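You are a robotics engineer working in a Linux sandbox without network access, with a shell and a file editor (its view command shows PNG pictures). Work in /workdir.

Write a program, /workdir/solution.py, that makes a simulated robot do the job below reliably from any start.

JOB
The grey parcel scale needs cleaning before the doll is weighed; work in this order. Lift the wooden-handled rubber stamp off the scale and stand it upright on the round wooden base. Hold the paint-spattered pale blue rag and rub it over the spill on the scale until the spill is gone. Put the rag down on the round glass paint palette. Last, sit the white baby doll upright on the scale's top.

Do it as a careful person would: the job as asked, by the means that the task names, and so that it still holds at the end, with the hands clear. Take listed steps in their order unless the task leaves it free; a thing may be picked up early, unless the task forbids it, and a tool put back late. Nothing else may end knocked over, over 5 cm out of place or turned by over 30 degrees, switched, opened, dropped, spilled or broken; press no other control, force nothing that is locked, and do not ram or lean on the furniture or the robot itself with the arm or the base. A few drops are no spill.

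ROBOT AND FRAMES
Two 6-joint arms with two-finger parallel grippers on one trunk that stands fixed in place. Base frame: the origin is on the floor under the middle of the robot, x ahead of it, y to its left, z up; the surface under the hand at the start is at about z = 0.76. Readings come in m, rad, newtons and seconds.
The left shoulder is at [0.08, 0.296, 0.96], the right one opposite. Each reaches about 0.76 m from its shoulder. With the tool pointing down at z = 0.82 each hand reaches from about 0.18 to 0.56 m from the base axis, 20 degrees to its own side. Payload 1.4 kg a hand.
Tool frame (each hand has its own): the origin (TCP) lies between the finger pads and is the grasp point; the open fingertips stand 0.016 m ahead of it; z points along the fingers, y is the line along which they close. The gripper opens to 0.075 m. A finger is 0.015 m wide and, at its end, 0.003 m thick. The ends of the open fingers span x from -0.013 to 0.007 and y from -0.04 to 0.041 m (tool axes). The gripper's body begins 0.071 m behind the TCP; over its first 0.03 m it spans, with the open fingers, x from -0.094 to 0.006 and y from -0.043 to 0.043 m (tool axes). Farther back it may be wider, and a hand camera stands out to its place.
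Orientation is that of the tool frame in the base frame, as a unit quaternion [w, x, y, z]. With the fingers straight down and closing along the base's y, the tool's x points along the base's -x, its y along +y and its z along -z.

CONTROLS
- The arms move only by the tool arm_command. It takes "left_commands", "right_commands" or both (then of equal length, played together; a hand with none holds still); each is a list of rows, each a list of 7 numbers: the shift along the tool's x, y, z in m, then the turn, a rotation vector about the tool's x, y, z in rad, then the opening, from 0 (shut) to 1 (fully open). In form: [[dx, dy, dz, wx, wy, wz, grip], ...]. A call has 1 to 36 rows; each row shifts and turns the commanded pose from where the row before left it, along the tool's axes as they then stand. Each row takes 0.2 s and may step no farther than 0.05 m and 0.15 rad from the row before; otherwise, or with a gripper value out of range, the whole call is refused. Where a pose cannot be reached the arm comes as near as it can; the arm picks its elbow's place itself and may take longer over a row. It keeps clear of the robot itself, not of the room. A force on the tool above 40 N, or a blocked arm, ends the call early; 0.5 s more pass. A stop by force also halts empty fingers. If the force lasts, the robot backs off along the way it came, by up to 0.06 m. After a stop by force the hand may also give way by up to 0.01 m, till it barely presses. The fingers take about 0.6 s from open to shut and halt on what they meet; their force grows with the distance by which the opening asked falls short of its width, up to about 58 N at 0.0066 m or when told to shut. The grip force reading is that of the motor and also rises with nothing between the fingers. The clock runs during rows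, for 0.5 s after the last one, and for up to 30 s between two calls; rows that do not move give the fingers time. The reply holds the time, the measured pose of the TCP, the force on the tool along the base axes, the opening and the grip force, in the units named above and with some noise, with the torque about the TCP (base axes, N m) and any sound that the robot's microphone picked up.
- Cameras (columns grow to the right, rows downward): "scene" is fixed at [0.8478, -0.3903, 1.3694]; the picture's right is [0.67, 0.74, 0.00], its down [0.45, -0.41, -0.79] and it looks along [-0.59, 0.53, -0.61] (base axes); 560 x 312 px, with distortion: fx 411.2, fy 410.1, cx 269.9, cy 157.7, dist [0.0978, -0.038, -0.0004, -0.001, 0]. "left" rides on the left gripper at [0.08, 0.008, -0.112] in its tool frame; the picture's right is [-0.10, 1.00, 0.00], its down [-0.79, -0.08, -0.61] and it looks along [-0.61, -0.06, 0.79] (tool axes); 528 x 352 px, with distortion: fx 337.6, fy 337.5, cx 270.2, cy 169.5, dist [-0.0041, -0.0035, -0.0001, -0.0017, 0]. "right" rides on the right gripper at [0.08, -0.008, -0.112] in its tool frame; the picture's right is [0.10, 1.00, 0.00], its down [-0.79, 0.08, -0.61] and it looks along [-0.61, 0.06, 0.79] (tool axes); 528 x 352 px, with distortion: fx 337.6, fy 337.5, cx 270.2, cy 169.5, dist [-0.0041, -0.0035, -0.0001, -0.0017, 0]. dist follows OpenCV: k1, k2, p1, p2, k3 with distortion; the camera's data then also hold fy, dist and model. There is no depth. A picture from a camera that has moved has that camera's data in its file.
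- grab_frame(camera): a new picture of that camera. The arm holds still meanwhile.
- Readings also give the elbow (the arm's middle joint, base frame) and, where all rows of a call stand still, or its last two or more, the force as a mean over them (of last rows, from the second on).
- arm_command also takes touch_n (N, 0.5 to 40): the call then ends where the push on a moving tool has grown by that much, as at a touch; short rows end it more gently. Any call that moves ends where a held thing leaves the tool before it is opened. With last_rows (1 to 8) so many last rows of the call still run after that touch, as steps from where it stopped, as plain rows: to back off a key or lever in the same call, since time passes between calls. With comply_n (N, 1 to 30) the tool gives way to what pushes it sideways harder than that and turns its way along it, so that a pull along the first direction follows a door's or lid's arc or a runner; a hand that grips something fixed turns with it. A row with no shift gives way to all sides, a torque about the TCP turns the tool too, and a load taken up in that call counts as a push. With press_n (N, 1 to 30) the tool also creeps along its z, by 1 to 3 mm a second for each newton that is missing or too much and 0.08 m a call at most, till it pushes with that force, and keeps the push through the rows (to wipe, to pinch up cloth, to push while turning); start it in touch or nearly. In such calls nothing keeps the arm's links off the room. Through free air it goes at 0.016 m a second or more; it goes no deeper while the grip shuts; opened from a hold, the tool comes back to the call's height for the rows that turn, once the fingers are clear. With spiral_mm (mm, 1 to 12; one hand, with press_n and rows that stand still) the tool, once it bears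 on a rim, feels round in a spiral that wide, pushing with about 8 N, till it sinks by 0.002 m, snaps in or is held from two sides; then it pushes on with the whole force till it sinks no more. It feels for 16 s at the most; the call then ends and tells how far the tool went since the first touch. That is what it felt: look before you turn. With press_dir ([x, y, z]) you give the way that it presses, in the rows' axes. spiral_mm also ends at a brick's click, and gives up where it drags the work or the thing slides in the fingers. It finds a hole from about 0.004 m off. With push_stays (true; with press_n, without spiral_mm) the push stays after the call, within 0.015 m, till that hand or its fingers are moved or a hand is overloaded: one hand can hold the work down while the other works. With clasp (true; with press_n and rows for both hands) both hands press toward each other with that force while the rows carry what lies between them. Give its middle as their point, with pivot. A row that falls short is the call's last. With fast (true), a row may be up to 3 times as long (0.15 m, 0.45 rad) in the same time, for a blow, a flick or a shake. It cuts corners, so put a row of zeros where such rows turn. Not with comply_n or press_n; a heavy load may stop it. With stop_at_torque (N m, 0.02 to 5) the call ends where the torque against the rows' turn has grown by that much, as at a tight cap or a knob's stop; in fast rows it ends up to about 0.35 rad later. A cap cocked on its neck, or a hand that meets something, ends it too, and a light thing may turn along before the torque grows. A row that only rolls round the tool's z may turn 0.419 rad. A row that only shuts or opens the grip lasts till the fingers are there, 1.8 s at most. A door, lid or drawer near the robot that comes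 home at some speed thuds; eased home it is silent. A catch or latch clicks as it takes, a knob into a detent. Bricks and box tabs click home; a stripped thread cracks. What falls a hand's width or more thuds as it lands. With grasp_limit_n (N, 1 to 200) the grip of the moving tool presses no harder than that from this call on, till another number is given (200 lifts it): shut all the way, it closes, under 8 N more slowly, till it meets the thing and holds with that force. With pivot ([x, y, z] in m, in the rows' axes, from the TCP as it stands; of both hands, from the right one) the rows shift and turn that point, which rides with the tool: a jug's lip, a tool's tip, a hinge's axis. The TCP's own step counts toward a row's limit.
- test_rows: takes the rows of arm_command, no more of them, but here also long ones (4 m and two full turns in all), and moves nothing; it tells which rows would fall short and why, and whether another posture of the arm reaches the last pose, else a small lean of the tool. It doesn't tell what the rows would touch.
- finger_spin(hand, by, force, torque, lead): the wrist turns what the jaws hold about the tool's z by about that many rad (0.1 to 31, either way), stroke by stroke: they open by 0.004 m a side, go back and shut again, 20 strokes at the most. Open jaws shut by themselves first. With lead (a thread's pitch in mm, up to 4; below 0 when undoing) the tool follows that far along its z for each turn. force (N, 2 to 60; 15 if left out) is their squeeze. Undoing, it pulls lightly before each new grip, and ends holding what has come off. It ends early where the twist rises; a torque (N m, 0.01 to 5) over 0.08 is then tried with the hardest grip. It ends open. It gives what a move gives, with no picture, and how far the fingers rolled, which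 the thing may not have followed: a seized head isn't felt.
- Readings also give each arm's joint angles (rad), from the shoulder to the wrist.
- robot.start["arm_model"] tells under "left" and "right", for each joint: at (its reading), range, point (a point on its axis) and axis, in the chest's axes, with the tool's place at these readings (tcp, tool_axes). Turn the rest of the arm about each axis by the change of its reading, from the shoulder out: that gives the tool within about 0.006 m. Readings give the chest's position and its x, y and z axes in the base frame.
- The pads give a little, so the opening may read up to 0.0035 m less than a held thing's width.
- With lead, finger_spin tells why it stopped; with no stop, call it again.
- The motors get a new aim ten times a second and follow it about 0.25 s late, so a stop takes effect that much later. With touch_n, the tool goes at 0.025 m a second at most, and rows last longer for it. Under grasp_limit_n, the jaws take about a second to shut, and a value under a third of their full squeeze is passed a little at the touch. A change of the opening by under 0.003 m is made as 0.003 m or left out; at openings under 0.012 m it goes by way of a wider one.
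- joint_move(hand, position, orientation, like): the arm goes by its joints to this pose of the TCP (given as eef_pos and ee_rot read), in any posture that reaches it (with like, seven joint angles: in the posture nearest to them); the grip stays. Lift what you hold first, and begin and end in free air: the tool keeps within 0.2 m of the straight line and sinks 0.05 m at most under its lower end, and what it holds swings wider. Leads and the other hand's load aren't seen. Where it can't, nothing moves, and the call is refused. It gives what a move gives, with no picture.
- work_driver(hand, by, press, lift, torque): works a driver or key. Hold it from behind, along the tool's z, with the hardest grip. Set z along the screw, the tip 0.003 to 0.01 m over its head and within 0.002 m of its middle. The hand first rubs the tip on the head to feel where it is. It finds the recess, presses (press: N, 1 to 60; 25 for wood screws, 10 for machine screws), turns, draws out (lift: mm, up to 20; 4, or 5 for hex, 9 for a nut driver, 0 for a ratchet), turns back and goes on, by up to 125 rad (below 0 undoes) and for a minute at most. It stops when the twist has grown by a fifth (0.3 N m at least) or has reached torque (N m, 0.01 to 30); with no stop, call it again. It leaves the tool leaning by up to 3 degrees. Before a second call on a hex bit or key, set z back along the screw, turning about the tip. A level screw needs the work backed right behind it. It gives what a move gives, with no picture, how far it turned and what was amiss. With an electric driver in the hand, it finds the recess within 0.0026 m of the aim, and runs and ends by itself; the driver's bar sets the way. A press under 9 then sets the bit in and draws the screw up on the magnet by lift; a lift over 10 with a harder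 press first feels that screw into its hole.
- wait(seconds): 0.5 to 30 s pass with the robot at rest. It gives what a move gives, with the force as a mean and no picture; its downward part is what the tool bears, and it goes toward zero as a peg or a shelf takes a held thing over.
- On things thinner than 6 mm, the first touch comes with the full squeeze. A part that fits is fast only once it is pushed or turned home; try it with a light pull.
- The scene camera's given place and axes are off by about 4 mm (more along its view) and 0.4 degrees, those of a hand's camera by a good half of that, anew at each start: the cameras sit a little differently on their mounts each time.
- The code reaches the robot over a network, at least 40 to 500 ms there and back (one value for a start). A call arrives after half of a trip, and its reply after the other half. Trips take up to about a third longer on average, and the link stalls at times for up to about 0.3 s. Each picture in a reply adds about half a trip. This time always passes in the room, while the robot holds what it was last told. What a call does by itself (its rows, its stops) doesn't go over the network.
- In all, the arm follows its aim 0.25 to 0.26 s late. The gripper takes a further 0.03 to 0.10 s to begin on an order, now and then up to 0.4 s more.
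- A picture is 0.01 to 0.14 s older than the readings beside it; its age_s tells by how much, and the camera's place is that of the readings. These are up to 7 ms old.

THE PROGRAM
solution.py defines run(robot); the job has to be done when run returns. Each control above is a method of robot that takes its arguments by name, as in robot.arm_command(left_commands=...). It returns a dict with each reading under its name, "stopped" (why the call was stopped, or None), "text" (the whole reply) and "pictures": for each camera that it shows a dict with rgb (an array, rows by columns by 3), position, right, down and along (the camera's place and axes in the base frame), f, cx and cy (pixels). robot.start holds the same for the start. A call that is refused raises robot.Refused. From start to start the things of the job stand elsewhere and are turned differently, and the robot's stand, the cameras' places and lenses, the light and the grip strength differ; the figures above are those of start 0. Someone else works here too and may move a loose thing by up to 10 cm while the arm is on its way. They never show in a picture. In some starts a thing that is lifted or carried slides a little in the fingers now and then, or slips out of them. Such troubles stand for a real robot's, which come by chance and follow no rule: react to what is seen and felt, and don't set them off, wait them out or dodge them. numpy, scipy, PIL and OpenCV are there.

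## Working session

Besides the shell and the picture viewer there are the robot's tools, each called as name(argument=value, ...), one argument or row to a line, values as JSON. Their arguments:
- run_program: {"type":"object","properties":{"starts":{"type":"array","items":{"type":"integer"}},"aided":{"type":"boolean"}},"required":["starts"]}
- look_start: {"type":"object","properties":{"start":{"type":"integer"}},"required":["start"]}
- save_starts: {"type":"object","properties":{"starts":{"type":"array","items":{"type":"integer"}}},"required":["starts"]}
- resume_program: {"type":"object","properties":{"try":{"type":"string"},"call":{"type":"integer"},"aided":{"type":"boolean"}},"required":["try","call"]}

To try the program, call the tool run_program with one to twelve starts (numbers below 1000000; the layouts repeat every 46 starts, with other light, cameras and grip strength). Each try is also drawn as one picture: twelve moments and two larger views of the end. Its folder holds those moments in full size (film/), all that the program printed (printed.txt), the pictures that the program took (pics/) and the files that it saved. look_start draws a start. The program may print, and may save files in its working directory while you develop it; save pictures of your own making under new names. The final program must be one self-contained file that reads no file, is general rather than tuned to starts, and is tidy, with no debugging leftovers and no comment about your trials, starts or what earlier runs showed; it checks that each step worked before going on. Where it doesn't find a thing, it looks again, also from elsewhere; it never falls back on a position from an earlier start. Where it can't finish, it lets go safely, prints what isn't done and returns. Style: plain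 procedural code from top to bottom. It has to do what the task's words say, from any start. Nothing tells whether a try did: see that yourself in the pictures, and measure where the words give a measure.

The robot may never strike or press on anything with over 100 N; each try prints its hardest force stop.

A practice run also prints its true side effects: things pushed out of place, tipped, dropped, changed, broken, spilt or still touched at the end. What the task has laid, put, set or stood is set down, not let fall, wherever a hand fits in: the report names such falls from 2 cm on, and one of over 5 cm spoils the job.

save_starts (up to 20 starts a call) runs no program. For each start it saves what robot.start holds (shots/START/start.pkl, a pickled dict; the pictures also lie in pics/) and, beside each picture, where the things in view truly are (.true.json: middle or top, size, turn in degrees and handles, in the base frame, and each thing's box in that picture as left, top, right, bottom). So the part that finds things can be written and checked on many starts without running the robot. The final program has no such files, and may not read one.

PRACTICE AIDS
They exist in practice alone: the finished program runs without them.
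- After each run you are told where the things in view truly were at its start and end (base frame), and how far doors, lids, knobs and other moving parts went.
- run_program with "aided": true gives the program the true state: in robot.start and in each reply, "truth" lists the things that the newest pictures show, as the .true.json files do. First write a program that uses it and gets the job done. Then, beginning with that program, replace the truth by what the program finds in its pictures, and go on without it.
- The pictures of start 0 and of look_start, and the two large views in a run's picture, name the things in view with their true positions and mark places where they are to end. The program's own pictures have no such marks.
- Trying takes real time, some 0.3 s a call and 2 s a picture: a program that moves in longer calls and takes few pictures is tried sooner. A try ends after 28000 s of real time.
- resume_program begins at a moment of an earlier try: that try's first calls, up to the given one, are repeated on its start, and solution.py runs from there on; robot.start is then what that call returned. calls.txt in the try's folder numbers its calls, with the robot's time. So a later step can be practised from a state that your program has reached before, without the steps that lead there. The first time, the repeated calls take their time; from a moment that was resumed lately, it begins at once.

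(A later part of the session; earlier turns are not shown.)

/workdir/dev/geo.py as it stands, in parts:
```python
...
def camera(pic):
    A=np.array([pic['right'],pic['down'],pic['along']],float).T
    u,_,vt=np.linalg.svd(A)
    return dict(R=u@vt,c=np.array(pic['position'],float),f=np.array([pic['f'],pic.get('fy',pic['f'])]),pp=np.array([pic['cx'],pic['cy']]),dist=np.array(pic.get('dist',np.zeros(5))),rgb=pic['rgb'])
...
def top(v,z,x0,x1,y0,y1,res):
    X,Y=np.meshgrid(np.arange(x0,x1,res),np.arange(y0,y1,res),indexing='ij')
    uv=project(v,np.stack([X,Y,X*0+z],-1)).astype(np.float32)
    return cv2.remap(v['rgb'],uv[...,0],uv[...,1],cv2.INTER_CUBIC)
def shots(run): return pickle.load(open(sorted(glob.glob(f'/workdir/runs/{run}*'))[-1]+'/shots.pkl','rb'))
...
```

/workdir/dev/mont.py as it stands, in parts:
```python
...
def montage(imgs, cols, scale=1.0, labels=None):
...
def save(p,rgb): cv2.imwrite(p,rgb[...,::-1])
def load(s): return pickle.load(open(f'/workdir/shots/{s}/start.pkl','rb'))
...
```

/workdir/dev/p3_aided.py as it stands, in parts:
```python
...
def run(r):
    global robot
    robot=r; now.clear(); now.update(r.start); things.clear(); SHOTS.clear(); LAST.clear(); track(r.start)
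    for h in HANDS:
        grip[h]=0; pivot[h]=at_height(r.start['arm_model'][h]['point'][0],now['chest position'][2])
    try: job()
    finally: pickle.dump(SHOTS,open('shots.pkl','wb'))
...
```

```bash
cd /workdir; ls dev runs; cat dev/p1_motion.py
```

```text
dev:
geo.py
gt.py
kin.py
lib0.py
m1.png
m2.png
mont.py
p1_motion.py
p3_aided.py
show.py
stats.py

runs:
002_start0
003_start0
004_start0
005_start0
006_start0
006_start5
007_start0
007_start5
008_start0
008_start11
008_start15
008_start2
008_start5
008_start9
009_start1
009_start10
009_start12
009_start13
009_start14
009_start16
009_start17
009_start3
009_start4
009_start6
009_start7
009_start8
"""Clean the parcel scale and sit the doll on it.

Order of work: stamp from the scale to the wooden base, wipe the spill with the rag,
rag to the palette, doll onto the scale.  Lengths are in metres, in the base frame.
"""
import cv2
import numpy as np
from scipy.optimize import least_squares
from scipy.spatial.transform import Rotation

UP = np.array([0.0, 0.0, 1.0])
HANDS = ("left", "right")

# Sizes of the things.
TABLE = 0.76
SCALE_TOP = TABLE + 0.018
BASE_TOP = TABLE + 0.012
PALETTE_RIM = TABLE + 0.014
KNOB_HEIGHT, KNOB_RADIUS = 0.061, 0.0155      # middle of the stamp's knob over its foot
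HEAD_HEIGHT, HEAD_RADIUS = 0.100, 0.0285      # middle of the doll's head over its seat
BASE_RADIUS, PALETTE_RADIUS, RAG_HALF = 0.050, 0.084, 0.099
SCALE_HALF = (0.110, 0.085)
PAN_OFFSET = 0.018                            # from the scale's middle, away from its display
BUTTON = (-0.086, -0.055)                     # tare button, in the scale's axes

# The robot.
TRAVEL_HEIGHT = 0.945                         # the whole hand is higher than the doll here
FINGERTIP = 0.016
WRIST = np.array([-0.044, 0.0, -0.240])       # the wrist's pitch joint, in tool axes
REACH = 0.497                                 # from shoulder to wrist, short of a stretched arm

robot = None
now = {}        # newest readings
grip = {}       # opening last asked of each hand
pivot = {}      # each arm's upright first axis
things = {}     # where each thing was last seen


# ---------------------------------------------------------------- moving the arms

def turn(vector):
    return Rotation.from_rotvec(vector).as_matrix()


def flat(vector):
    return np.linalg.norm(np.asarray(vector)[..., :2], axis=-1)


def at_height(point, z):
    return np.array([point[0], point[1], z])


def heading(angle):
    return np.array([np.cos(angle), np.sin(angle), 0.0])


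def attitude(yaw, lean):
    """Tool axes: fingers down, then leaning toward the heading yaw."""
    return turn([0, 0, yaw]) @ turn([0, -lean, 0]) @ np.diag([-1.0, 1.0, -1.0])


def pose(hand):
    w, x, y, z = now[hand + "_ee_rot"]
    return np.array(now[hand + "_eef_pos"]), Rotation.from_quat([x, y, z, w]).as_matrix()


def bearing(hand, point):
    """Heading of a point as seen from the arm's first axis."""
    return np.arctan2(point[1] - pivot[hand][1], point[0] - pivot[hand][0])


def path(hand, start, end, step=0.03):
    """Poses from start to end, in an arc round the arm's first axis."""
    (p0, axes0), (p1, axes1) = start, end
    a0, a1 = bearing(hand, p0), bearing(hand, p1)
    r0, r1 = flat(p0 - pivot[hand]), flat(p1 - pivot[hand])
    twist = Rotation.from_matrix(axes0.T @ turn([0, 0, a0 - a1]) @ axes1).as_rotvec()
    length = np.linalg.norm([r1 - r0, (a1 - a0) * max(r0, r1), p1[2] - p0[2]])
    count = int(max(length / step, (np.linalg.norm(twist) + abs(a1 - a0)) / 0.13)) + 1
    poses = []
    for t in np.arange(1, count + 1) / count:
        point = pivot[hand] + (r0 + t * (r1 - r0)) * heading(a0 + t * (a1 - a0))
        poses.append((at_height(point, p0[2] + t * (p1[2] - p0[2])),
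                      turn([0, 0, t * (a1 - a0)]) @ axes0 @ turn(t * twist)))
    return poses


def rows_through(hand, poses):
    rows = []
    for (p0, axes0), (p1, axes1) in zip([pose(hand)] + poses, poses):
        spin = Rotation.from_matrix(axes0.T @ axes1).as_rotvec()
        rows.append([float(v) for v in (*axes0.T @ (p1 - p0), *spin, grip[hand])])
    return rows


def play(hand, rows, **options):
    """Run rows; returns why they were stopped, or None."""
    for first in range(0, len(rows), 36):
        reply = robot.arm_command(**{hand + "_commands": rows[first:first + 36]}, **options)
        now.update(reply)
        if reply["stopped"]:
            return reply["stopped"]
    return None


def move(hand, point, axes=None, step=0.03, within=None, **options):
    """Move the tool; with `within`, make up for the soft joints till it is that near."""
    goal = (np.array(point, float), pose(hand)[1] if axes is None else axes)
    stopped = play(hand, rows_through(hand, path(hand, pose(hand), goal, step)), **options)
    for _ in range(3 if within else 0):
        miss = np.linalg.norm(pose(hand)[0] - goal[0])
        if stopped or miss < within or miss > 0.04:
            break
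        stopped = play(hand, rows_through(hand, path(hand, pose(hand), goal, step)))
    return stopped


def set_grip(hand, opening, **options):
    grip[hand] = opening
    play(hand, [[0, 0, 0, 0, 0, 0, opening]], **options)


def rise(hand):
    point = pose(hand)[0]
    if point[2] < TRAVEL_HEIGHT - 0.012:
        move(hand, at_height(point, TRAVEL_HEIGHT), within=0.012)


def travel(hand, point, axes, within=None):
    """Go to a pose by way of the height at which the hand clears everything."""
    rise(hand)
    if point[2] < TRAVEL_HEIGHT - 0.012:
        move(hand, at_height(point, TRAVEL_HEIGHT), axes, step=0.04)
    return move(hand, point, axes, step=0.04, within=within)


def park(hand):
    """Take the hand up and out to its own side."""
    side = 0.7 * np.sign(pivot[hand][1])
    point = at_height(pivot[hand] + 0.22 * heading(side), 0.99)
    if np.linalg.norm(pose(hand)[0] - point) > 0.03:
        travel(hand, point, attitude(side, 0.0))


def nudge(hand, shift):
    """Shift the commanded pose by a small vector of the base frame."""
    local = pose(hand)[1].T @ shift
    return play(hand, [[float(v) for v in (*local, 0, 0, 0, grip[hand])]])


def feel_down(hand, lowest, force=6.0):
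    """Lower the tool in small steps till it stands still and presses with `force`.

    Friction in the joints shows both as force and as short stalls, so both signs are needed.
    Returns whether the tool met something above `lowest`."""
    if nudge(hand, -0.012 * UP):
        return False
    heights = [pose(hand)[0][2]]
    patience = int(force / 1.2)
    while heights[-1] > lowest and not nudge(hand, -0.003 * UP):
        heights.append(pose(hand)[0][2])
        print('        step',heights[-1],now[hand + "_wrist_force"][2])
        stalled = np.sum(np.array(heights) < heights[-1] + 0.0025) - 1
        push = now[hand + "_wrist_force"][2]
        if stalled >= patience or (stalled >= 2 and push > force) or push > force + 8:
            return True
    return False


# ---------------------------------------------------------------- choosing how to hold the hand

def hand_points():
    """Points on the outside of the open gripper and its camera, in tool axes."""
    points = [(x, y, z) for x in (-0.094, -0.044, 0.006) for y in (-0.05, 0, 0.05) for z in (-0.071, -0.1)]
    points += [(x, y, z) for x in (0.06, 0.1) for y in (-0.03, 0, 0.03) for z in (-0.095, -0.135)]
    points += [(0.03, 0, -0.12), (-0.01, 0, -0.17), (0.0, 0, -0.24)]
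    for side in (-1, 1):
        points += [(0, side * 0.04, FINGERTIP), (0, side * 0.046, -0.015),
                   (0, side * 0.063, -0.05), (-0.05, side * 0.05, -0.035)]
    return np.array(points)


def obstacles(leave_out=None):
    """The tall things as upright cylinders: (middle, radius, top)."""
    cylinders = []
    if "doll" in things and leave_out != "doll":
        head = things["doll"]
        cylinders += [(head, 0.035, head[2] + 0.032), (head, 0.078, head[2] - 0.028)]
    if "stamp" in things and leave_out != "stamp":
        knob = things["stamp"]
        cylinders += [(knob, 0.018, knob[2] + 0.018), (knob, 0.036, knob[2] - 0.036)]
    return cylinders


def clearance(poses, leave_out=None, load=None):
    """Least room between the tall things and the hand with its load (points round the TCP)."""
    points = np.vstack([p + hand_points() @ axes.T for p, axes in poses]
                       + [p + load for p, _ in poses if load is not None])
    gaps = [np.maximum(flat(points - middle) - radius, points[:, 2] - top).min()
            for middle, radius, top in obstacles(leave_out)]
    return min(gaps, default=1.0)


def stretch(hand, point, axes):
    """Distance from the shoulder to the wrist."""
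    wrist = point + axes @ WRIST - pivot[hand]
    return np.hypot(flat(wrist) - 0.02, wrist[2])


def reachable(hand, poses):
    """Ask the robot whether the arm, coming from above, gets to these poses."""
    point, axes = poses[0]
    radial = bearing(hand, point)
    entry = (at_height(pivot[hand] + 0.3 * heading(radial), TRAVEL_HEIGHT), attitude(radial, 0.2))
    reply = robot.test_rows(**{hand + "_commands": rows_through(hand, [entry] + poses)})
    return "short" not in reply["text"]


def choose_yaw(hand, lean, stops, leave_out=None, room=0.015):
    """Tool axes with this lean that suit all poses that stops(axes) lists, or None."""
    radial = bearing(hand, stops(attitude(0, 0))[-1])
    for twist in (0, 0.3, -0.3, 0.6, -0.6):
        axes = attitude(radial + twist, lean)
        poses = [(point, axes) for point in stops(axes)]
        if (max(stretch(hand, *p) for p in poses) < REACH and clearance(poses, leave_out) > room
                and reachable(hand, poses)):
            return axes
    return None
```

```bash
cd /workdir; cat dev/p3_aided.py; cat dev/geo.py dev/gt.py dev/mont.py dev/show.py dev/stats.py
```

```text
import pickle
SHOTS=[]; LAST={}
def print(*a): open('log.txt','a').write(' '.join(map(str,a))+'\n')
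LEANS = np.radians([0, 8, 16, 22, 28, 34, 40, 46, 52, -10, -20])
def T(name,key='centre'):
    return LAST[(name,key=='top')]
def track(r):
    for t in r.get('truth') or []:
        k=(t['name'],'top' in t); c=np.array(t.get('centre',t.get('top')))
        if t['name'] in('silicone finger cap','glue trimming') : continue
        if k in LAST and t['name'] in('rubber stamp','display base','paint rag','glass lid palette','baby doll','parcel scale','moss bag') and not k[1]:
            o=np.array(LAST[k]['centre'])
            if np.linalg.norm(o-c)>0.004 and t['name']!=now.get('busy'): print('   MOVED',t['name'],o,'->',c,t.get('yaw'),t.get('tilt'),'at',now['clock'],now.get('tag'))
        LAST[k]=t
_play=play
def play(hand,rows,**o):
    st=_play(hand,rows,**o)
    if st: print('   STOP',now['clock'],st)
    return st
def snap(c,tag=''):
    r=robot.grab_frame(camera=c); now['tag']=tag; track(r)
    SHOTS.append(dict(cam=c,tag=tag,pic=r['pictures'][c],truth=list(LAST.values()),r={k:v for k,v in now.items() if k not in('pictures','truth','arm_model')}))
    for k,n,key in (('stamp','rubber stamp','handles'),('doll','doll head','handles')):
        if (n,False) in LAST: things[k]=np.array(T(n)[key][0])
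    for k,n,key in (('base','display base','centre'),('pan','parcel scale pan','top'),('rag','paint rag','centre'),('palette','glass lid palette','centre')):
        if (n,key=='top') in LAST: things[k]=np.array(T(n,key)[key])
def rep(h,n=''):
    print(f"{now['clock']:6.1f} {n:10s}",h[0],pose(h)[0].round(4),'F',now[h+'_wrist_force'],'op',now[h+'_opening'],now[h+'_finger_force'], (now['stopped'] or '')[:110])
def tr(n):
    t=T(n); print('      ',n,t['centre'],t.get('yaw'),'tilt',t.get('tilt'),t.get('foot_top_z'))
def look_at(hand,point,tag,back=0.12):
    a=bearing(hand,point); r=np.clip(flat(point-pivot[hand])-back+0.08,0.2,0.385)
    travel(hand,at_height(pivot[hand]+r*heading(a),0.96 if r>0.3 else 0.985),attitude(a,0)); snap(hand,tag)
def carry(name,hand,height,floor,target,top,tn):
    ball=things[name]; goal=at_height(target(),top+height)
    for lean in LEANS:
        a=choose_yaw(hand,lean,lambda R:[ball-0.09*R[:,2],ball+0.03*UP,ball-0.004*UP],name)
        b=a is not None and choose_yaw(hand,lean,lambda R:[goal-0.06*R[:,2],goal+0.03*UP,goal-0.004*UP],name)
        if a is not None and b is not None: break
    else: print('NO PLAN'); return
    print(name,'lean',np.degrees(lean).round(),'twist',round(np.arctan2(-a[1,0],-a[0,0])-bearing(hand,ball),2))
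    grip[hand]=1
    for _ in range(4):
        ball=things[name]; travel(hand,ball-0.095*a[:,2],a); snap(hand,name+' far')
        if np.linalg.norm(things[name]-ball)>0.005: continue
        move(hand,ball-0.055*a[:,2],a,within=0.003); snap(hand,name+' near')
        if np.linalg.norm(things[name]-ball)>0.005: continue
        move(hand,ball+0.002*a[:,2],a,step=0.012,within=0.002); snap(hand,name+' at')
        if np.linalg.norm(things[name]-ball)<0.005: break
    now['busy']=tn
    set_grip(hand,0,grasp_limit_n=30); rep(hand,'shut'); p0=pose(hand)[0]; hang=p0[2]-floor
    move(hand,at_height(p0,SCALE_TOP+0.022+hang),a,step=0.012,within=0.004); rep(hand,'lifted'); snap(hand,name+' lifted'); tr(tn)
    for _ in range(2):
        move(hand,at_height(target(),SCALE_TOP+0.022+hang),b,step=0.02,within=0.003); rep(hand,'over'); snap('scene',name+' over'); snap(hand,name+' over'); tr(tn)
        if flat(target()-pose(hand)[0])<0.006: break
    ok=feel_down(hand,top+hang-0.02); rep(hand,f'down {ok}'); print('      expected',round(top+hang,4))
    nudge(hand,0.007*UP); snap(hand,name+' down'); tr(tn); set_grip(hand,1); snap(hand,name+' open'); tr(tn); move(hand,pose(hand)[0]-0.07*b[:,2]+0.005*UP,step=0.02); snap(hand,name+' left'); tr(tn); now['busy']=None
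def run(r):
    global robot
    robot=r; now.clear(); now.update(r.start); things.clear(); SHOTS.clear(); LAST.clear(); track(r.start)
    for h in HANDS:
        grip[h]=0; pivot[h]=at_height(r.start['arm_model'][h]['point'][0],now['chest position'][2])
    try: job()
    finally: pickle.dump(SHOTS,open('shots.pkl','wb'))
def job():
    park('left'); park('right'); snap('scene','start')
    for h,azs in (('right',(0.15,0.85)),('left',(0.1,-0.6))):
        for a in azs:
            travel(h,at_height(pivot[h]+0.21*heading(a),0.995),attitude(a,0)); snap(h,'survey')
        grip[h]=1
        look_at(h,things['pan'],'scale',0.17); park(h)
    look_at('right',things['base'],'base',0.15)
    carry('stamp','right',KNOB_HEIGHT,SCALE_TOP,lambda:things['base'],BASE_TOP,'rubber stamp')
    look_at('right',things['pan'],'spill',0.17)
    park('right'); snap('scene','stamp done')
    h='left'; look_at(h,things['rag'],'rag',0.15)
    for _ in range(3):
        rag=things['rag']
        for lean in LEANS:
            a=choose_yaw(h,lean,lambda R:[at_height(rag,0.92),at_height(rag,0.78)])
            if a is not None: break
        grip[h]=0.8; travel(h,at_height(rag,0.87),a); snap(h,'rag near')
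        if flat(things['rag']-rag)>0.01: continue
        move(h,at_height(rag,0.80),a,within=0.004); snap(h,'rag at')
        if flat(things['rag']-rag)<0.01: break
    now['busy']='paint rag'
    ok=feel_down(h,0.75,14); rep(h,f'rag {ok} {np.degrees(lean):.0f}')
    set_grip(h,0); rep(h,'pinched')
    if now['left_finger_force']<30:
        print('WEAK',now['text'].split('chest position')[0][-200:],now['text'].split('chest axes')[1]); nudge(h,0.03*UP); rep(h,'weak1'); set_grip(h,0); rep(h,'weak2'); set_grip(h,0,grasp_limit_n=200); rep(h,'weak3')
    move(h,at_height(rag,0.93),a,within=0.01); rep(h,'rag up'); snap(h,'rag up'); tr('paint rag')
    pan=things['pan']
    for lean in LEANS:
        a=choose_yaw(h,lean,lambda R:[at_height(pan,0.92)]+[at_height(pan+0.045*heading(k),0.795) for k in range(6)]+[at_height(pan,0.795)])
        if a is not None: break
    print('wipe lean',np.degrees(lean))
    move(h,at_height(pan,0.93),a); move(h,at_height(pan,0.82),a,within=0.004)
    ok=feel_down(h,0.77,4); rep(h,f'pan {ok}'); z=pose(h)[0][2]
    pts=[(0,0.04),(0,-0.04),(0.025,-0.04),(0.025,0.04),(-0.025,0.04),(-0.025,-0.04),(0,0)]
    poses=[pose(h)]
    for d in pts: poses+=path(h,poses[-1],(at_height(pan[:2]+d,z),a),0.015)
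    play(h,rows_through(h,poses[1:]),press_n=3,press_dir=[float(v) for v in -a[2]]); rep(h,'wiped')
    move(h,at_height(pan,0.93),a,within=0.01); rep(h,'up')
    pal=things['palette']
    for lean in LEANS:
        a=choose_yaw(h,lean,lambda R:[at_height(pal,0.92),at_height(pal,0.80)])
        if a is not None: break
    move(h,at_height(pal,0.92),a); rep(h,f'over pal {np.degrees(lean):.0f}'); snap('scene','wiped'); tr('paint rag')
    look_at('right',things['pan'],'wiped',0.17); park('right')
    snap(h,'over palette'); pal=things['palette']
    move(h,at_height(pal,0.90),a,within=0.004); move(h,at_height(pal,0.81),a,step=0.015,within=0.004); rep(h,'pal down')
    set_grip(h,1); move(h,at_height(pal,0.9)); look_at(h,pal,'rag down',0.15); park(h); snap('scene','rag done'); now['busy']=None
    print('      rag-pal',(things['rag']-things['palette']).round(3),'corner r',flat(np.array(T('paint rag')['corners'])-things['palette']).round(3))
    carry('doll','right',HEAD_HEIGHT,TABLE,lambda:things['pan'],SCALE_TOP,'baby doll')
    park('right'); snap('scene','end')
import numpy as np, cv2, pickle, glob
from scipy.spatial.transform import Rotation as Rot
from scipy.optimize import least_squares
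from scipy.ndimage import map_coordinates
from mont import *
def rv(v): return Rot.from_rotvec(v).as_matrix()
def camera(pic):
    A=np.array([pic['right'],pic['down'],pic['along']],float).T
    u,_,vt=np.linalg.svd(A)
    return dict(R=u@vt,c=np.array(pic['position'],float),f=np.array([pic['f'],pic.get('fy',pic['f'])]),pp=np.array([pic['cx'],pic['cy']]),dist=np.array(pic.get('dist',np.zeros(5))),rgb=pic['rgb'])
def project(v,P):
    q=(np.asarray(P)-v['c'])@v['R']; z=np.maximum(q[...,2],1e-3)
    x,y=q[...,0]/z,q[...,1]/z; r2=np.minimum(x*x+y*y,1.6); k1,k2,p1,p2,k3=v['dist']
    g=1+r2*(k1+r2*(k2+r2*k3))
    return np.stack([x*g+2*p1*x*y+p2*(r2+2*x*x),y*g+p1*(r2+2*y*y)+2*p2*x*y],-1)*v['f']+v['pp']
def top(v,z,x0,x1,y0,y1,res):
    X,Y=np.meshgrid(np.arange(x0,x1,res),np.arange(y0,y1,res),indexing='ij')
    uv=project(v,np.stack([X,Y,X*0+z],-1)).astype(np.float32)
    return cv2.remap(v['rgb'],uv[...,0],uv[...,1],cv2.INTER_CUBIC)
def shots(run): return pickle.load(open(sorted(glob.glob(f'/workdir/runs/{run}*'))[-1]+'/shots.pkl','rb'))
def tcp(r,h):
    w,x,y,z=r[h+'_ee_rot']; return np.array(r[h+'_eef_pos']),Rot.from_quat([x,y,z,w]).as_matrix()
from geo import *
def circle(c,r,n=48):
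    a=np.arange(n)*2*np.pi/n; N=np.c_[np.cos(a),np.sin(a),0*a]
    return np.array(c)+r*N,N
def rrect(c,hx,hy,r,yaw=0,step=0.008):
    P=[];N=[]
    for k in range(4):
        a,b=(hx,hy) if k%2==0 else (hy,hx); Q=rv([0,0,yaw+k*np.pi/2])
        for t in np.linspace(-(b-r),b-r,int(2*(b-r)/step)): P.append(Q@[a,t,0]);N.append(Q@[1,0,0])
        if r>0:
          for t in (0.4,0.785,1.17):
            n=np.array([np.cos(t),np.sin(t),0]);P.append(Q@(np.array([a-r,b-r,0])+r*n));N.append(Q@n)
    return np.array(c)+np.array(P),np.array(N)
def grads(rgb,s):
    L=np.log(cv2.GaussianBlur(rgb.astype(np.float32),(0,0),s)+8)
    F=np.dstack([L.mean(2),2.5*(L[...,0]-L[...,2]),2.5*(L[...,1]-(L[...,0]+L[...,2])/2)])
    return cv2.Sobel(F,-1,1,0)/8*s,cv2.Sobel(F,-1,0,1)/8*s
def fingermask(rgb):
    g=cv2.GaussianBlur(rgb.max(2).astype(np.float32),(0,0),1.5); ref=np.percentile(g[:120],70)
    m=(g<0.45*ref).astype(np.uint8); m[:105]=0; m[270:]=1
    n,l=cv2.connectedComponents(m); m=(l==l[-1,260]).astype(np.uint8)
    m=np.maximum.accumulate(m,0)
    return cv2.dilate(m,np.ones((9,9)))>0
def samp(im,uv):
    uv=uv.astype(np.float32); sh=uv.shape[:-1]; uv=uv.reshape(-1,2); n=len(uv); pad=-n%1024
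    uv=np.vstack([uv,np.zeros((pad,2),np.float32)]).reshape(-1,1024,2)
    o=cv2.remap(im,uv[...,0],uv[...,1],cv2.INTER_LINEAR)
    return o.reshape(len(uv)*1024,-1)[:n].reshape(*sh,-1)
def moved(v,x,p,R):
    Q=R@rv(x[:3])@R.T
    return {**v,'R':Q@v['R'],'c':p+Q@(v['c']-p)+x[3:6]}
def normals(v,P,N):
    T=np.cross(N,[0,0,1.]); uv=project(v,P); t=project(v,P+1e-3*T)-uv; t/=np.linalg.norm(t,axis=-1,keepdims=True)+1e-9
    return uv,np.stack([-t[...,1],t[...,0]],-1)
def strength(G,uv,n):
    return np.linalg.norm(samp(G[0],uv)*n[...,:1]+samp(G[1],uv)*n[...,1:],axis=-1)
def models(T):
    P=[];N=[]
    def add(a): P.append(a[0]);N.append(a[1])
    for t in T:
        if 'centre' not in t: continue
        c=t['centre']
        if t['name']=='parcel scale': add(rrect([c[0],c[1],0.777],0.11,0.085,0.018,np.radians(t['yaw']+90)))
        if t['name']=='display base': add(circle([c[0],c[1],0.768],0.050,24))
        if t['name']=='glass lid palette': add(circle([c[0],c[1],0.772],0.084,32))
        if t['name']=='parcel scale tare button': add(circle([c[0],c[1],0.780],0.009,12))
        if t['name']=='paint rag' and t['lies_open']>0.95:
            C=np.array(t['own_corners']); d=C[2]-C[1]; add(rrect(C.mean(0),0.099,0.099,0,np.arctan2(d[1],d[0]),0.016))
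    return np.vstack(P),np.vstack(N)
def fit(v,p,R,P,N,hand=True):
    m=fingermask(v['rgb']) if hand else np.zeros(v['rgb'].shape[:2],bool)
    G=[g*~m[...,None] for g in grads(v['rgb'],3)]
    best=(0,None); rng=np.radians(np.arange(-7,7.1,1)) if hand else [0]
    for a in rng:
        for b in rng:
            for c in rng[::2]:
                x=np.r_[a,b,c,0,0,0]; uv,n=normals(moved(v,x,p,R),P,N)
                s=np.minimum(strength(G,uv,n),0.06).sum()
                if s>best[0]: best=(s,x)
    x=best[1]; G=[g*~m[...,None] for g in grads(v['rgb'],1)]
    for w in (10,7,5,3,3):
        uv,n=normals(moved(v,x,p,R),P,N); o=np.arange(-w,w+.1,.25)
        s=strength(G,uv[:,None]+o[None,:,None]*n[:,None],n[:,None]); k=s.argmax(1); ok=(s.max(1)>0.015)&(k>0)&(k<len(o)-1)&(s.min(1)>0)
        e=uv+o[k,None]*n
        f=lambda x:np.r_[((project(moved(v,x,p,R),P)-e)*n).sum(1)[ok],x[3:]/0.008]
        r=least_squares(f,x,loss='soft_l1',f_scale=0.7); x=r.x
    return x,ok.sum(),np.median(np.abs(r.fun)),project(moved(v,x,p,R),P)
if __name__=='__main__':
    S=shots('003'); P,N=models(S[-1]['truth']); ims=[]
    for s in S[:16]:
        v=camera(s['pic']); p,R=tcp(s['r'],s['cam']); x,n,e,uv=fit(v,p,R,P,N)
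        print(s['cam'],p.round(2),np.round(s['r'][s['cam']+'_joint angles'],1),'rot',np.degrees(x[:3]).round(1),'mm',(x[3:]*1e3).round(1),n,round(e,2))
        im=np.clip(v['rgb']*(200/np.percentile(v['rgb'],97)),0,255).astype(np.uint8)
        for u in uv:
            if abs(u).max()<2000: cv2.circle(im,(int(round(u[0])),int(round(u[1]))),1,(0,255,0),-1)
        ims.append(im)
    save('m1.png',montage([ims[i] for i in (0,2,4,8,12,15)],3))
import sys, pickle, numpy as np, cv2
def montage(imgs, cols, scale=1.0, labels=None):
    ims=[cv2.resize(i,None,fx=scale,fy=scale,interpolation=cv2.INTER_CUBIC if scale>1 else cv2.INTER_AREA) for i in imgs]
    h=max(i.shape[0] for i in ims); w=max(i.shape[1] for i in ims)
    rows=(len(ims)+cols-1)//cols
    out=np.zeros((rows*h,cols*w,3),np.uint8)
    for k,i in enumerate(ims):
        i=i.copy()
        if labels: cv2.putText(i,str(labels[k]),(4,16),0,0.55,(255,255,0),2)
        out[k//cols*h:k//cols*h+i.shape[0],k%cols*w:k%cols*w+i.shape[1]]=i
    return out
def save(p,rgb): cv2.imwrite(p,rgb[...,::-1])
def load(s): return pickle.load(open(f'/workdir/shots/{s}/start.pkl','rb'))
if __name__=='__main__':
    cam=sys.argv[1]; ss=[int(a) for a in sys.argv[3:]]
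    save(sys.argv[2],montage([load(s)['pictures'][cam]['rgb'] for s in ss],3,1,ss))
import sys,pickle,glob
from mont import *
run=sorted(glob.glob('/workdir/runs/'+sys.argv[1]+'*'))[-1]
S=pickle.load(open(run+'/shots.pkl','rb'))
cams=sys.argv[2].split(','); cols=int(sys.argv[3]); sc=float(sys.argv[4])
idx=[i for i,s in enumerate(S) if s['cam'] in cams]
if len(sys.argv)>5: idx=[i for i in idx if int(sys.argv[5])<=i<=int(sys.argv[6])]
def br(im):
    m=np.percentile(im,97); return np.clip(im*(max(1,200/m)),0,255).astype(np.uint8)
save('/workdir/dev/m1.png' if 'scene' in cams else '/workdir/dev/m2.png',montage([br(S[i]['pic']['rgb']) for i in idx],cols,sc,[f"{i} {S[i]['tag']}" for i in idx]))
import json,glob,sys,numpy as np,pickle
from mont import load
def truth(s):
    T={}
    for c in ('scene','left','right'):
        for t in json.load(open(f'/workdir/shots/{s}/pics/000_{c}.true.json'))['things']:
            k=t['name']+('_top' if 'top' in t and 'centre' not in t else '')
            T.setdefault(k,t)
    return T
if __name__=='__main__':
    ss=range(int(sys.argv[1]),int(sys.argv[2]))
    for n in ['rubber stamp','display base','paint rag','glass lid palette','baby doll','parcel scale','parcel scale pan_top','moss bag']:
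        print(n)
        for s in ss:
            t=truth(s).get(n)
            if t: print('  ',s,t.get('centre',t.get('top')),t.get('size'),t.get('yaw'),t.get('foot_top_z'), t.get('own_corners',''))
    names=set()
    for s in ss:
        d=load(s); names|=set(truth(s))
        p=d['pictures']
        print(s,d['left_eef_pos'],d['left_ee_rot'],d['right_eef_pos'],d['right_ee_rot'],p['scene']['position'],p['scene']['f'],p['left']['f'],p['right']['f'],p['scene']['rgb'].shape,p['left']['rgb'].shape,d['chest position'])
    print(names)
```

```bash
cd /workdir/runs; for d in 009_*; do echo "== $d"; grep -E "MOVED|STOP|WEAK|weak|NO PLAN|pinched|expected|down (True|False)| lean|pan (True|False)|rag (True|False)" $d/log.txt | cut -c1-170; done | head -230
```

```text
== 009_start1
stamp lean 28.0 twist 0.0
  58.4 down True  r [ 0.5141 -0.0093  0.8279] F [0.0, -0.2, 6.1] op 0.0297 28.5 
      expected 0.8315
  81.1 rag True 0 l [0.2515 0.4073 0.7762] F [-2.7, -1.6, 14.8] op 0.0599 0.1 
  86.7 pinched    l [0.2517 0.4069 0.7762] F [-0.2, 0.2, 14.6] op 0.0023 14.9 
WEAK 751
  87.5 weak1      l [0.2452 0.4027 0.7903] F [0.1, 0.9, -3.0] op 0.0023 14.4 
  88.2 weak2      l [0.2454 0.4029 0.7903] F [0.2, 1.1, -2.3] op 0.0023 14.3 
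  89.0 weak3      l [0.2454 0.4029 0.7903] F [-0.1, 0.6, -2.7] op 0.0023 14.4 
wipe lean 0.0
 102.2 pan True   l [0.2996 0.1687 0.7951] F [-0.2, 0.7, 9.0] op 0.0023 14.8 
doll lean 22.0 twist 0.0
 158.4 down True  r [0.2986 0.1731 0.8808] F [1.1, 1.7, 3.7] op 0.0545 27.4 
      expected 0.8753
== 009_start10
stamp lean 16.0 twist 0.0
  54.5 down True  r [ 0.5129 -0.1143  0.8268] F [4.9, 1.9, 6.6] op 0.0298 26.6 
      expected 0.8289
  77.2 rag True 0 l [0.2516 0.3096 0.776 ] F [-2.5, -1.4, 14.7] op 0.0598 0.0 
  79.2 pinched    l [0.2504 0.3147 0.7752] F [-1.1, 0.2, 14.6] op 0.002 59.1 
wipe lean 0.0
  92.4 pan True   l [0.3006 0.0676 0.7984] F [-1.0, 1.3, 7.2] op 0.002 58.4 
doll lean 8.0 twist 0.0
 148.5 down True  r [0.2986 0.0722 0.8773] F [4.4, 5.9, 6.5] op 0.0545 28.5 
      expected 0.8751
== 009_start12
stamp lean 34.0 twist 0.0
  72.4 down True  r [ 0.5959 -0.0379  0.8286] F [-4.8, -2.5, 3.8] op 0.03 26.9 
      expected 0.8325
 106.6 rag True 0 l [0.3016 0.358  0.7759] F [-4.2, 0.3, 16.9] op 0.0597 0.1 
 112.5 pinched    l [0.3035 0.3546 0.7754] F [-1.5, -1.1, 16.0] op 0.0026 13.6 
WEAK 746
 113.5 weak1      l [0.2954 0.3551 0.7849] F [1.1, 1.3, -3.9] op 0.0023 12.5 
 114.6 weak2      l [0.2957 0.3552 0.7848] F [1.9, 0.3, -3.3] op 0.0023 12.4 
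 115.7 weak3      l [0.2958 0.3552 0.7848] F [1.2, 0.9, -2.5] op 0.0023 12.3 
wipe lean 0.0
 132.0 pan True   l [0.3505 0.1195 0.7986] F [-0.8, -0.1, 6.3] op 0.0023 13.1 
doll lean 22.0 twist 0.0
 199.9 down True  r [0.3506 0.1241 0.8782] F [3.0, 5.3, 6.4] op 0.0541 29.2 
      expected 0.8734
== 009_start13
stamp lean 16.0 twist 0.0
  61.9 down True  r [ 0.5236 -0.0653  0.8239] F [4.8, 2.7, 7.4] op 0.0292 25.9 
      expected 0.8283
  88.7 rag True 0 l [0.2531 0.3594 0.7763] F [-2.5, -0.6, 18.0] op 0.0599 0.1 
  91.2 pinched    l [0.2529 0.3578 0.7762] F [-0.9, -0.8, 17.4] op 0.0022 53.9 
wipe lean 0.0
 104.8 pan True   l [0.2965 0.1202 0.7973] F [-0.4, 0.4, 4.7] op 0.0022 54.4 
doll lean 16.0 twist 0.0
 161.3 down True  r [0.2997 0.1226 0.8781] F [3.0, 5.2, 6.4] op 0.0544 25.9 
      expected 0.8754
== 009_start14
stamp lean 22.0 twist 0.0
  57.6 down True  r [ 0.5492 -0.0671  0.8267] F [6.1, 2.4, 6.3] op 0.0299 28.6 
      expected 0.8287
  82.6 rag True 0 l [0.2498 0.3582 0.7758] F [-3.8, -2.0, 15.5] op 0.0598 0.1 
  88.2 pinched    l [0.2481 0.3599 0.7757] F [1.7, 1.3, 14.0] op 0.0034 13.9 
WEAK 749
  89.0 weak1      l [0.2433 0.3574 0.7898] F [2.0, -1.4, -3.3] op 0.0029 11.3 
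  89.8 weak2      l [0.2437 0.3573 0.7897] F [0.8, 0.6, -2.4] op 0.0029 11.4 
  90.6 weak3      l [0.2437 0.3573 0.7897] F [2.6, 0.3, -1.0] op 0.0029 10.8 
wipe lean 0.0
 103.7 pan True   l [0.2963 0.1218 0.7973] F [0.7, -0.6, 7.5] op 0.0023 8.4 
doll lean 16.0 twist -0.0
 156.6 down True  r [0.2974 0.1217 0.8764] F [3.5, 6.3, 6.2] op 0.0541 27.7 
      expected 0.8743
== 009_start16
stamp lean 28.0 twist 0.0
  61.0 down True  r [ 0.4596 -0.1122  0.8134] F [0.1, -0.6, 5.8] op 0.0294 26.8 
      expected 0.8233
  84.3 rag True 0 l [0.2522 0.4083 0.7771] F [-1.9, -1.1, 15.1] op 0.0594 0.0 
  89.9 pinched    l [0.2508 0.4109 0.7764] F [-0.9, -0.4, 15.5] op 0.0024 14.7 
WEAK  0.0748
  90.7 weak1      l [0.2437 0.4074 0.7918] F [1.0, 0.0, -2.9] op 0.0024 14.3 
  91.5 weak2      l [0.244  0.4079 0.7919] F [1.1, -0.9, -2.7] op 0.0024 14.2 
  92.3 weak3      l [0.244  0.4079 0.7919] F [1.0, -0.9, -1.9] op 0.0024 14.8 
wipe lean 22.0
 104.8 pan True   l [0.2989 0.1674 0.7984] F [-2.0, 1.4, 8.7] op 0.0024 14.1 
doll lean 22.0 twist 0.0
   MOVED baby doll [ 0.29  -0.023  0.795] -> [ 0.289 -0.017  0.795] 34.0 0 at 146.5 doll at
   MOVED baby doll [ 0.289 -0.017  0.795] -> [ 0.287 -0.011  0.795] 36.0 0 at 153.2 doll at
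 175.2 down True  r [0.3005 0.1793 0.8796] F [1.3, 2.7, 6.0] op 0.0545 26.9 
      expected 0.875
== 009_start17
stamp lean 16.0 twist 0.0
  61.2 down True  r [ 0.5298 -0.136   0.8235] F [5.4, 1.1, 7.3] op 0.0295 26.5 
      expected 0.8292
  84.2 rag True 0 l [0.2521 0.358  0.7762] F [-2.3, -2.2, 14.8] op 0.0598 0.0 
  89.8 pinched    l [0.2506 0.3614 0.7759] F [-0.2, -0.4, 13.4] op 0.0025 8.9 
WEAK  0.0749
  90.5 weak1      l [0.2433 0.3579 0.7919] F [-0.1, -0.8, -2.7] op 0.0025 9.1 
  91.3 weak2      l [0.2441 0.3581 0.7923] F [0.7, 0.6, -2.0] op 0.0025 8.6 
  92.1 weak3      l [0.2441 0.3581 0.7923] F [0.3, 0.1, -2.9] op 0.0025 8.7 
wipe lean 0.0
 104.3 pan True   l [0.2976 0.1203 0.7967] F [-0.3, 1.1, 7.4] op 0.0025 8.1 
doll lean 16.0 twist 0.0
 163.0 down True  r [0.3005 0.1238 0.8801] F [4.0, 3.8, 7.6] op 0.0544 26.8 
      expected 0.8758
== 009_start3
stamp lean 16.0 twist 0.0
  55.1 down True  r [ 0.4608 -0.1953  0.8239] F [0.7, 0.1, 6.1] op 0.0296 29.7 
      expected 0.8286
  78.6 rag True 0 l [0.2519 0.3095 0.7778] F [-0.2, -0.4, 15.3] op 0.0596 0.1 
  84.2 pinched    l [0.251  0.3056 0.7769] F [1.5, -0.4, 12.4] op 0.0037 13.7 
WEAK .075
  85.5 weak1      l [0.2424 0.3066 0.7946] F [-0.5, -0.7, -2.1] op 0.0018 58.6 
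  86.3 weak2      l [0.2425 0.3066 0.7946] F [-0.8, -0.6, -2.6] op 0.0018 58.7 
  87.1 weak3      l [0.2425 0.3066 0.7946] F [-1.3, 0.7, -2.0] op 0.0018 59.1 
wipe lean 0.0
  98.5 pan True   l [0.297  0.0697 0.7976] F [-1.5, -0.6, 6.4] op 0.0018 58.4 
doll lean 8.0 twist 0.0
 150.0 down True  r [0.2977 0.0703 0.8793] F [4.1, 6.4, 6.9] op 0.0543 28.6 
      expected 0.8741
== 009_start4
stamp lean 16.0 twist 0.0
  58.9 down True  r [ 0.4594 -0.1131  0.8249] F [1.0, 1.6, 6.4] op 0.0294 27.5 
      expected 0.8288
  85.2 rag True 0 l [0.3013 0.309  0.776 ] F [-1.6, -0.7, 15.6] op 0.0598 0.1 
  90.8 pinched    l [0.3007 0.3149 0.7751] F [-1.0, 1.5, 15.0] op 0.0026 6.4 
WEAK .075
  91.7 weak1      l [0.2928 0.3122 0.7864] F [1.6, 1.6, -4.0] op 0.0024 6.2 
  92.5 weak2      l [0.2936 0.3121 0.7868] F [1.5, 0.8, -1.3] op 0.0024 6.0 
  93.4 weak3      l [0.2936 0.312  0.7868] F [1.3, 0.2, -1.8] op 0.0024 5.5 
wipe lean 0.0
 109.2 pan True   l [0.3521 0.0664 0.8011] F [-2.1, 1.0, 4.6] op 0.0026 6.1 
doll lean 16.0 twist 0.0
 167.0 down True  r [0.3503 0.0736 0.8752] F [3.8, 5.7, 8.0] op 0.0541 27.3 
      expected 0.8744
== 009_start6
stamp lean 16.0 twist 0.0
  55.6 down True  r [ 0.5001 -0.0921  0.8267] F [0.6, 1.9, 6.6] op 0.0301 29.8 
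      expected 0.8299
  78.4 rag True 0 l [0.2517 0.357  0.7763] F [-2.4, -0.5, 16.1] op 0.0596 0.0 
  84.0 pinched    l [0.2516 0.3571 0.7764] F [0.9, 0.6, 15.4] op 0.0035 15.4 
WEAK 0.075
  84.7 weak1      l [0.2451 0.3556 0.7921] F [0.7, -0.6, -3.0] op 0.0023 9.7 
  85.5 weak2      l [0.2454 0.3557 0.7921] F [0.2, -0.4, -2.3] op 0.0023 9.8 
  86.3 weak3      l [0.2454 0.3557 0.7921] F [0.2, -0.5, -1.6] op 0.0023 9.8 
wipe lean 0.0
  98.5 pan True   l [0.2985 0.1198 0.797 ] F [-1.2, 0.4, 7.5] op 0.0023 9.5 
doll lean 16.0 twist 0.0
 155.5 down True  r [0.3008 0.1248 0.877 ] F [2.6, 3.9, 6.4] op 0.0547 28.7 
      expected 0.8749
== 009_start7
stamp lean 34.0 twist 0.0
  65.2 down True  r [ 0.5649 -0.1794  0.8283] F [-2.1, 0.3, 5.5] op 0.0293 27.5 
      expected 0.8325
  95.8 rag True 0 l [0.4022 0.308  0.7756] F [-1.8, 0.2, 16.0] op 0.06 0.0 
 101.5 pinched    l [0.4037 0.3078 0.7754] F [0.7, 0.1, 14.7] op 0.0023 28.6 
WEAK 5
 102.4 weak1      l [0.4002 0.3076 0.7777] F [4.6, -0.2, -1.0] op 0.0022 29.1 
 103.3 weak2      l [0.4002 0.3075 0.7776] F [4.8, 0.7, 0.2] op 0.0022 29.3 
 104.2 weak3      l [0.4002 0.3075 0.7776] F [5.2, -0.3, -1.1] op 0.0022 28.6 
wipe lean 8.0
 118.2 pan True   l [0.4503 0.0685 0.7989] F [-1.2, 0.2, 4.5] op 0.0022 28.4 
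doll lean 28.0 twist -0.0
 181.2 down True  r [0.4549 0.0768 0.8784] F [6.8, 5.7, 6.6] op 0.0538 26.9 
      expected 0.8749
== 009_start8
stamp lean 22.0 twist 0.0
  58.0 down True  r [ 0.462  -0.2098  0.827 ] F [-0.4, 0.5, 6.5] op 0.03 27.3 
      expected 0.831
  83.4 rag True 0 l [0.3012 0.3094 0.7747] F [-1.7, -0.5, 14.3] op 0.0594 0.0 
  89.1 pinched    l [0.3008 0.3105 0.7748] F [-0.7, -0.3, 14.0] op 0.0032 8.0 
WEAK 745
  90.4 weak1      l [0.2933 0.3113 0.7864] F [0.6, -0.4, -2.3] op 0.0021 57.9 
  91.3 weak2      l [0.2934 0.3113 0.7864] F [0.4, -0.6, -1.9] op 0.0021 58.7 
  92.1 weak3      l [0.2935 0.3113 0.7864] F [1.3, 0.2, -2.5] op 0.0021 57.8 
wipe lean 0.0
 104.0 pan True   l [0.3495 0.0684 0.7999] F [0.5, 0.1, 6.0] op 0.0021 58.7 
doll lean 16.0 twist 0.0
 160.3 down True  r [0.3499 0.0737 0.8768] F [3.3, 3.8, 6.5] op 0.0544 28.0 
      expected 0.8748
```

```bash
cd /workdir/dev; cat > data.py <<'E'
from geo import *
import functools,os
RUNS=sorted([d for d in glob.glob('/workdir/runs/00[89]_*')],key=lambda d:int(d.split('start')[1]))
@functools.lru_cache(None)
def S(run): return pickle.load(open(run+'/shots.pkl','rb'))
def num(run): return int(run.split('start')[1])
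def tagged(tag,cam=None,runs=None):
    for r in runs or RUNS:
        for i,s in enumerate(S(r)):
            if s['tag']==tag and (cam is None or s['cam']==cam or (cam=='hand' and s['cam']!='scene')): yield num(r),i,s
def tr(s,name,top=False):
    for t in s['truth']:
        if t['name']==name and ('top' in t)==top: return t
def br(im,q=200):
    m=np.percentile(im,90); return np.clip(im*(q/m),0,255).astype(np.uint8)
E
python -c "
from data import *
L=list(tagged('start'))
save('m1.png',montage([br(top(camera(s['pic']),0.77,0.1,0.8,-0.4,0.6,0.0028))[::-1,::-1] for n,i,s in L],5,1,[n for n,i,s in L]))
"
```

```text
(no output)
```

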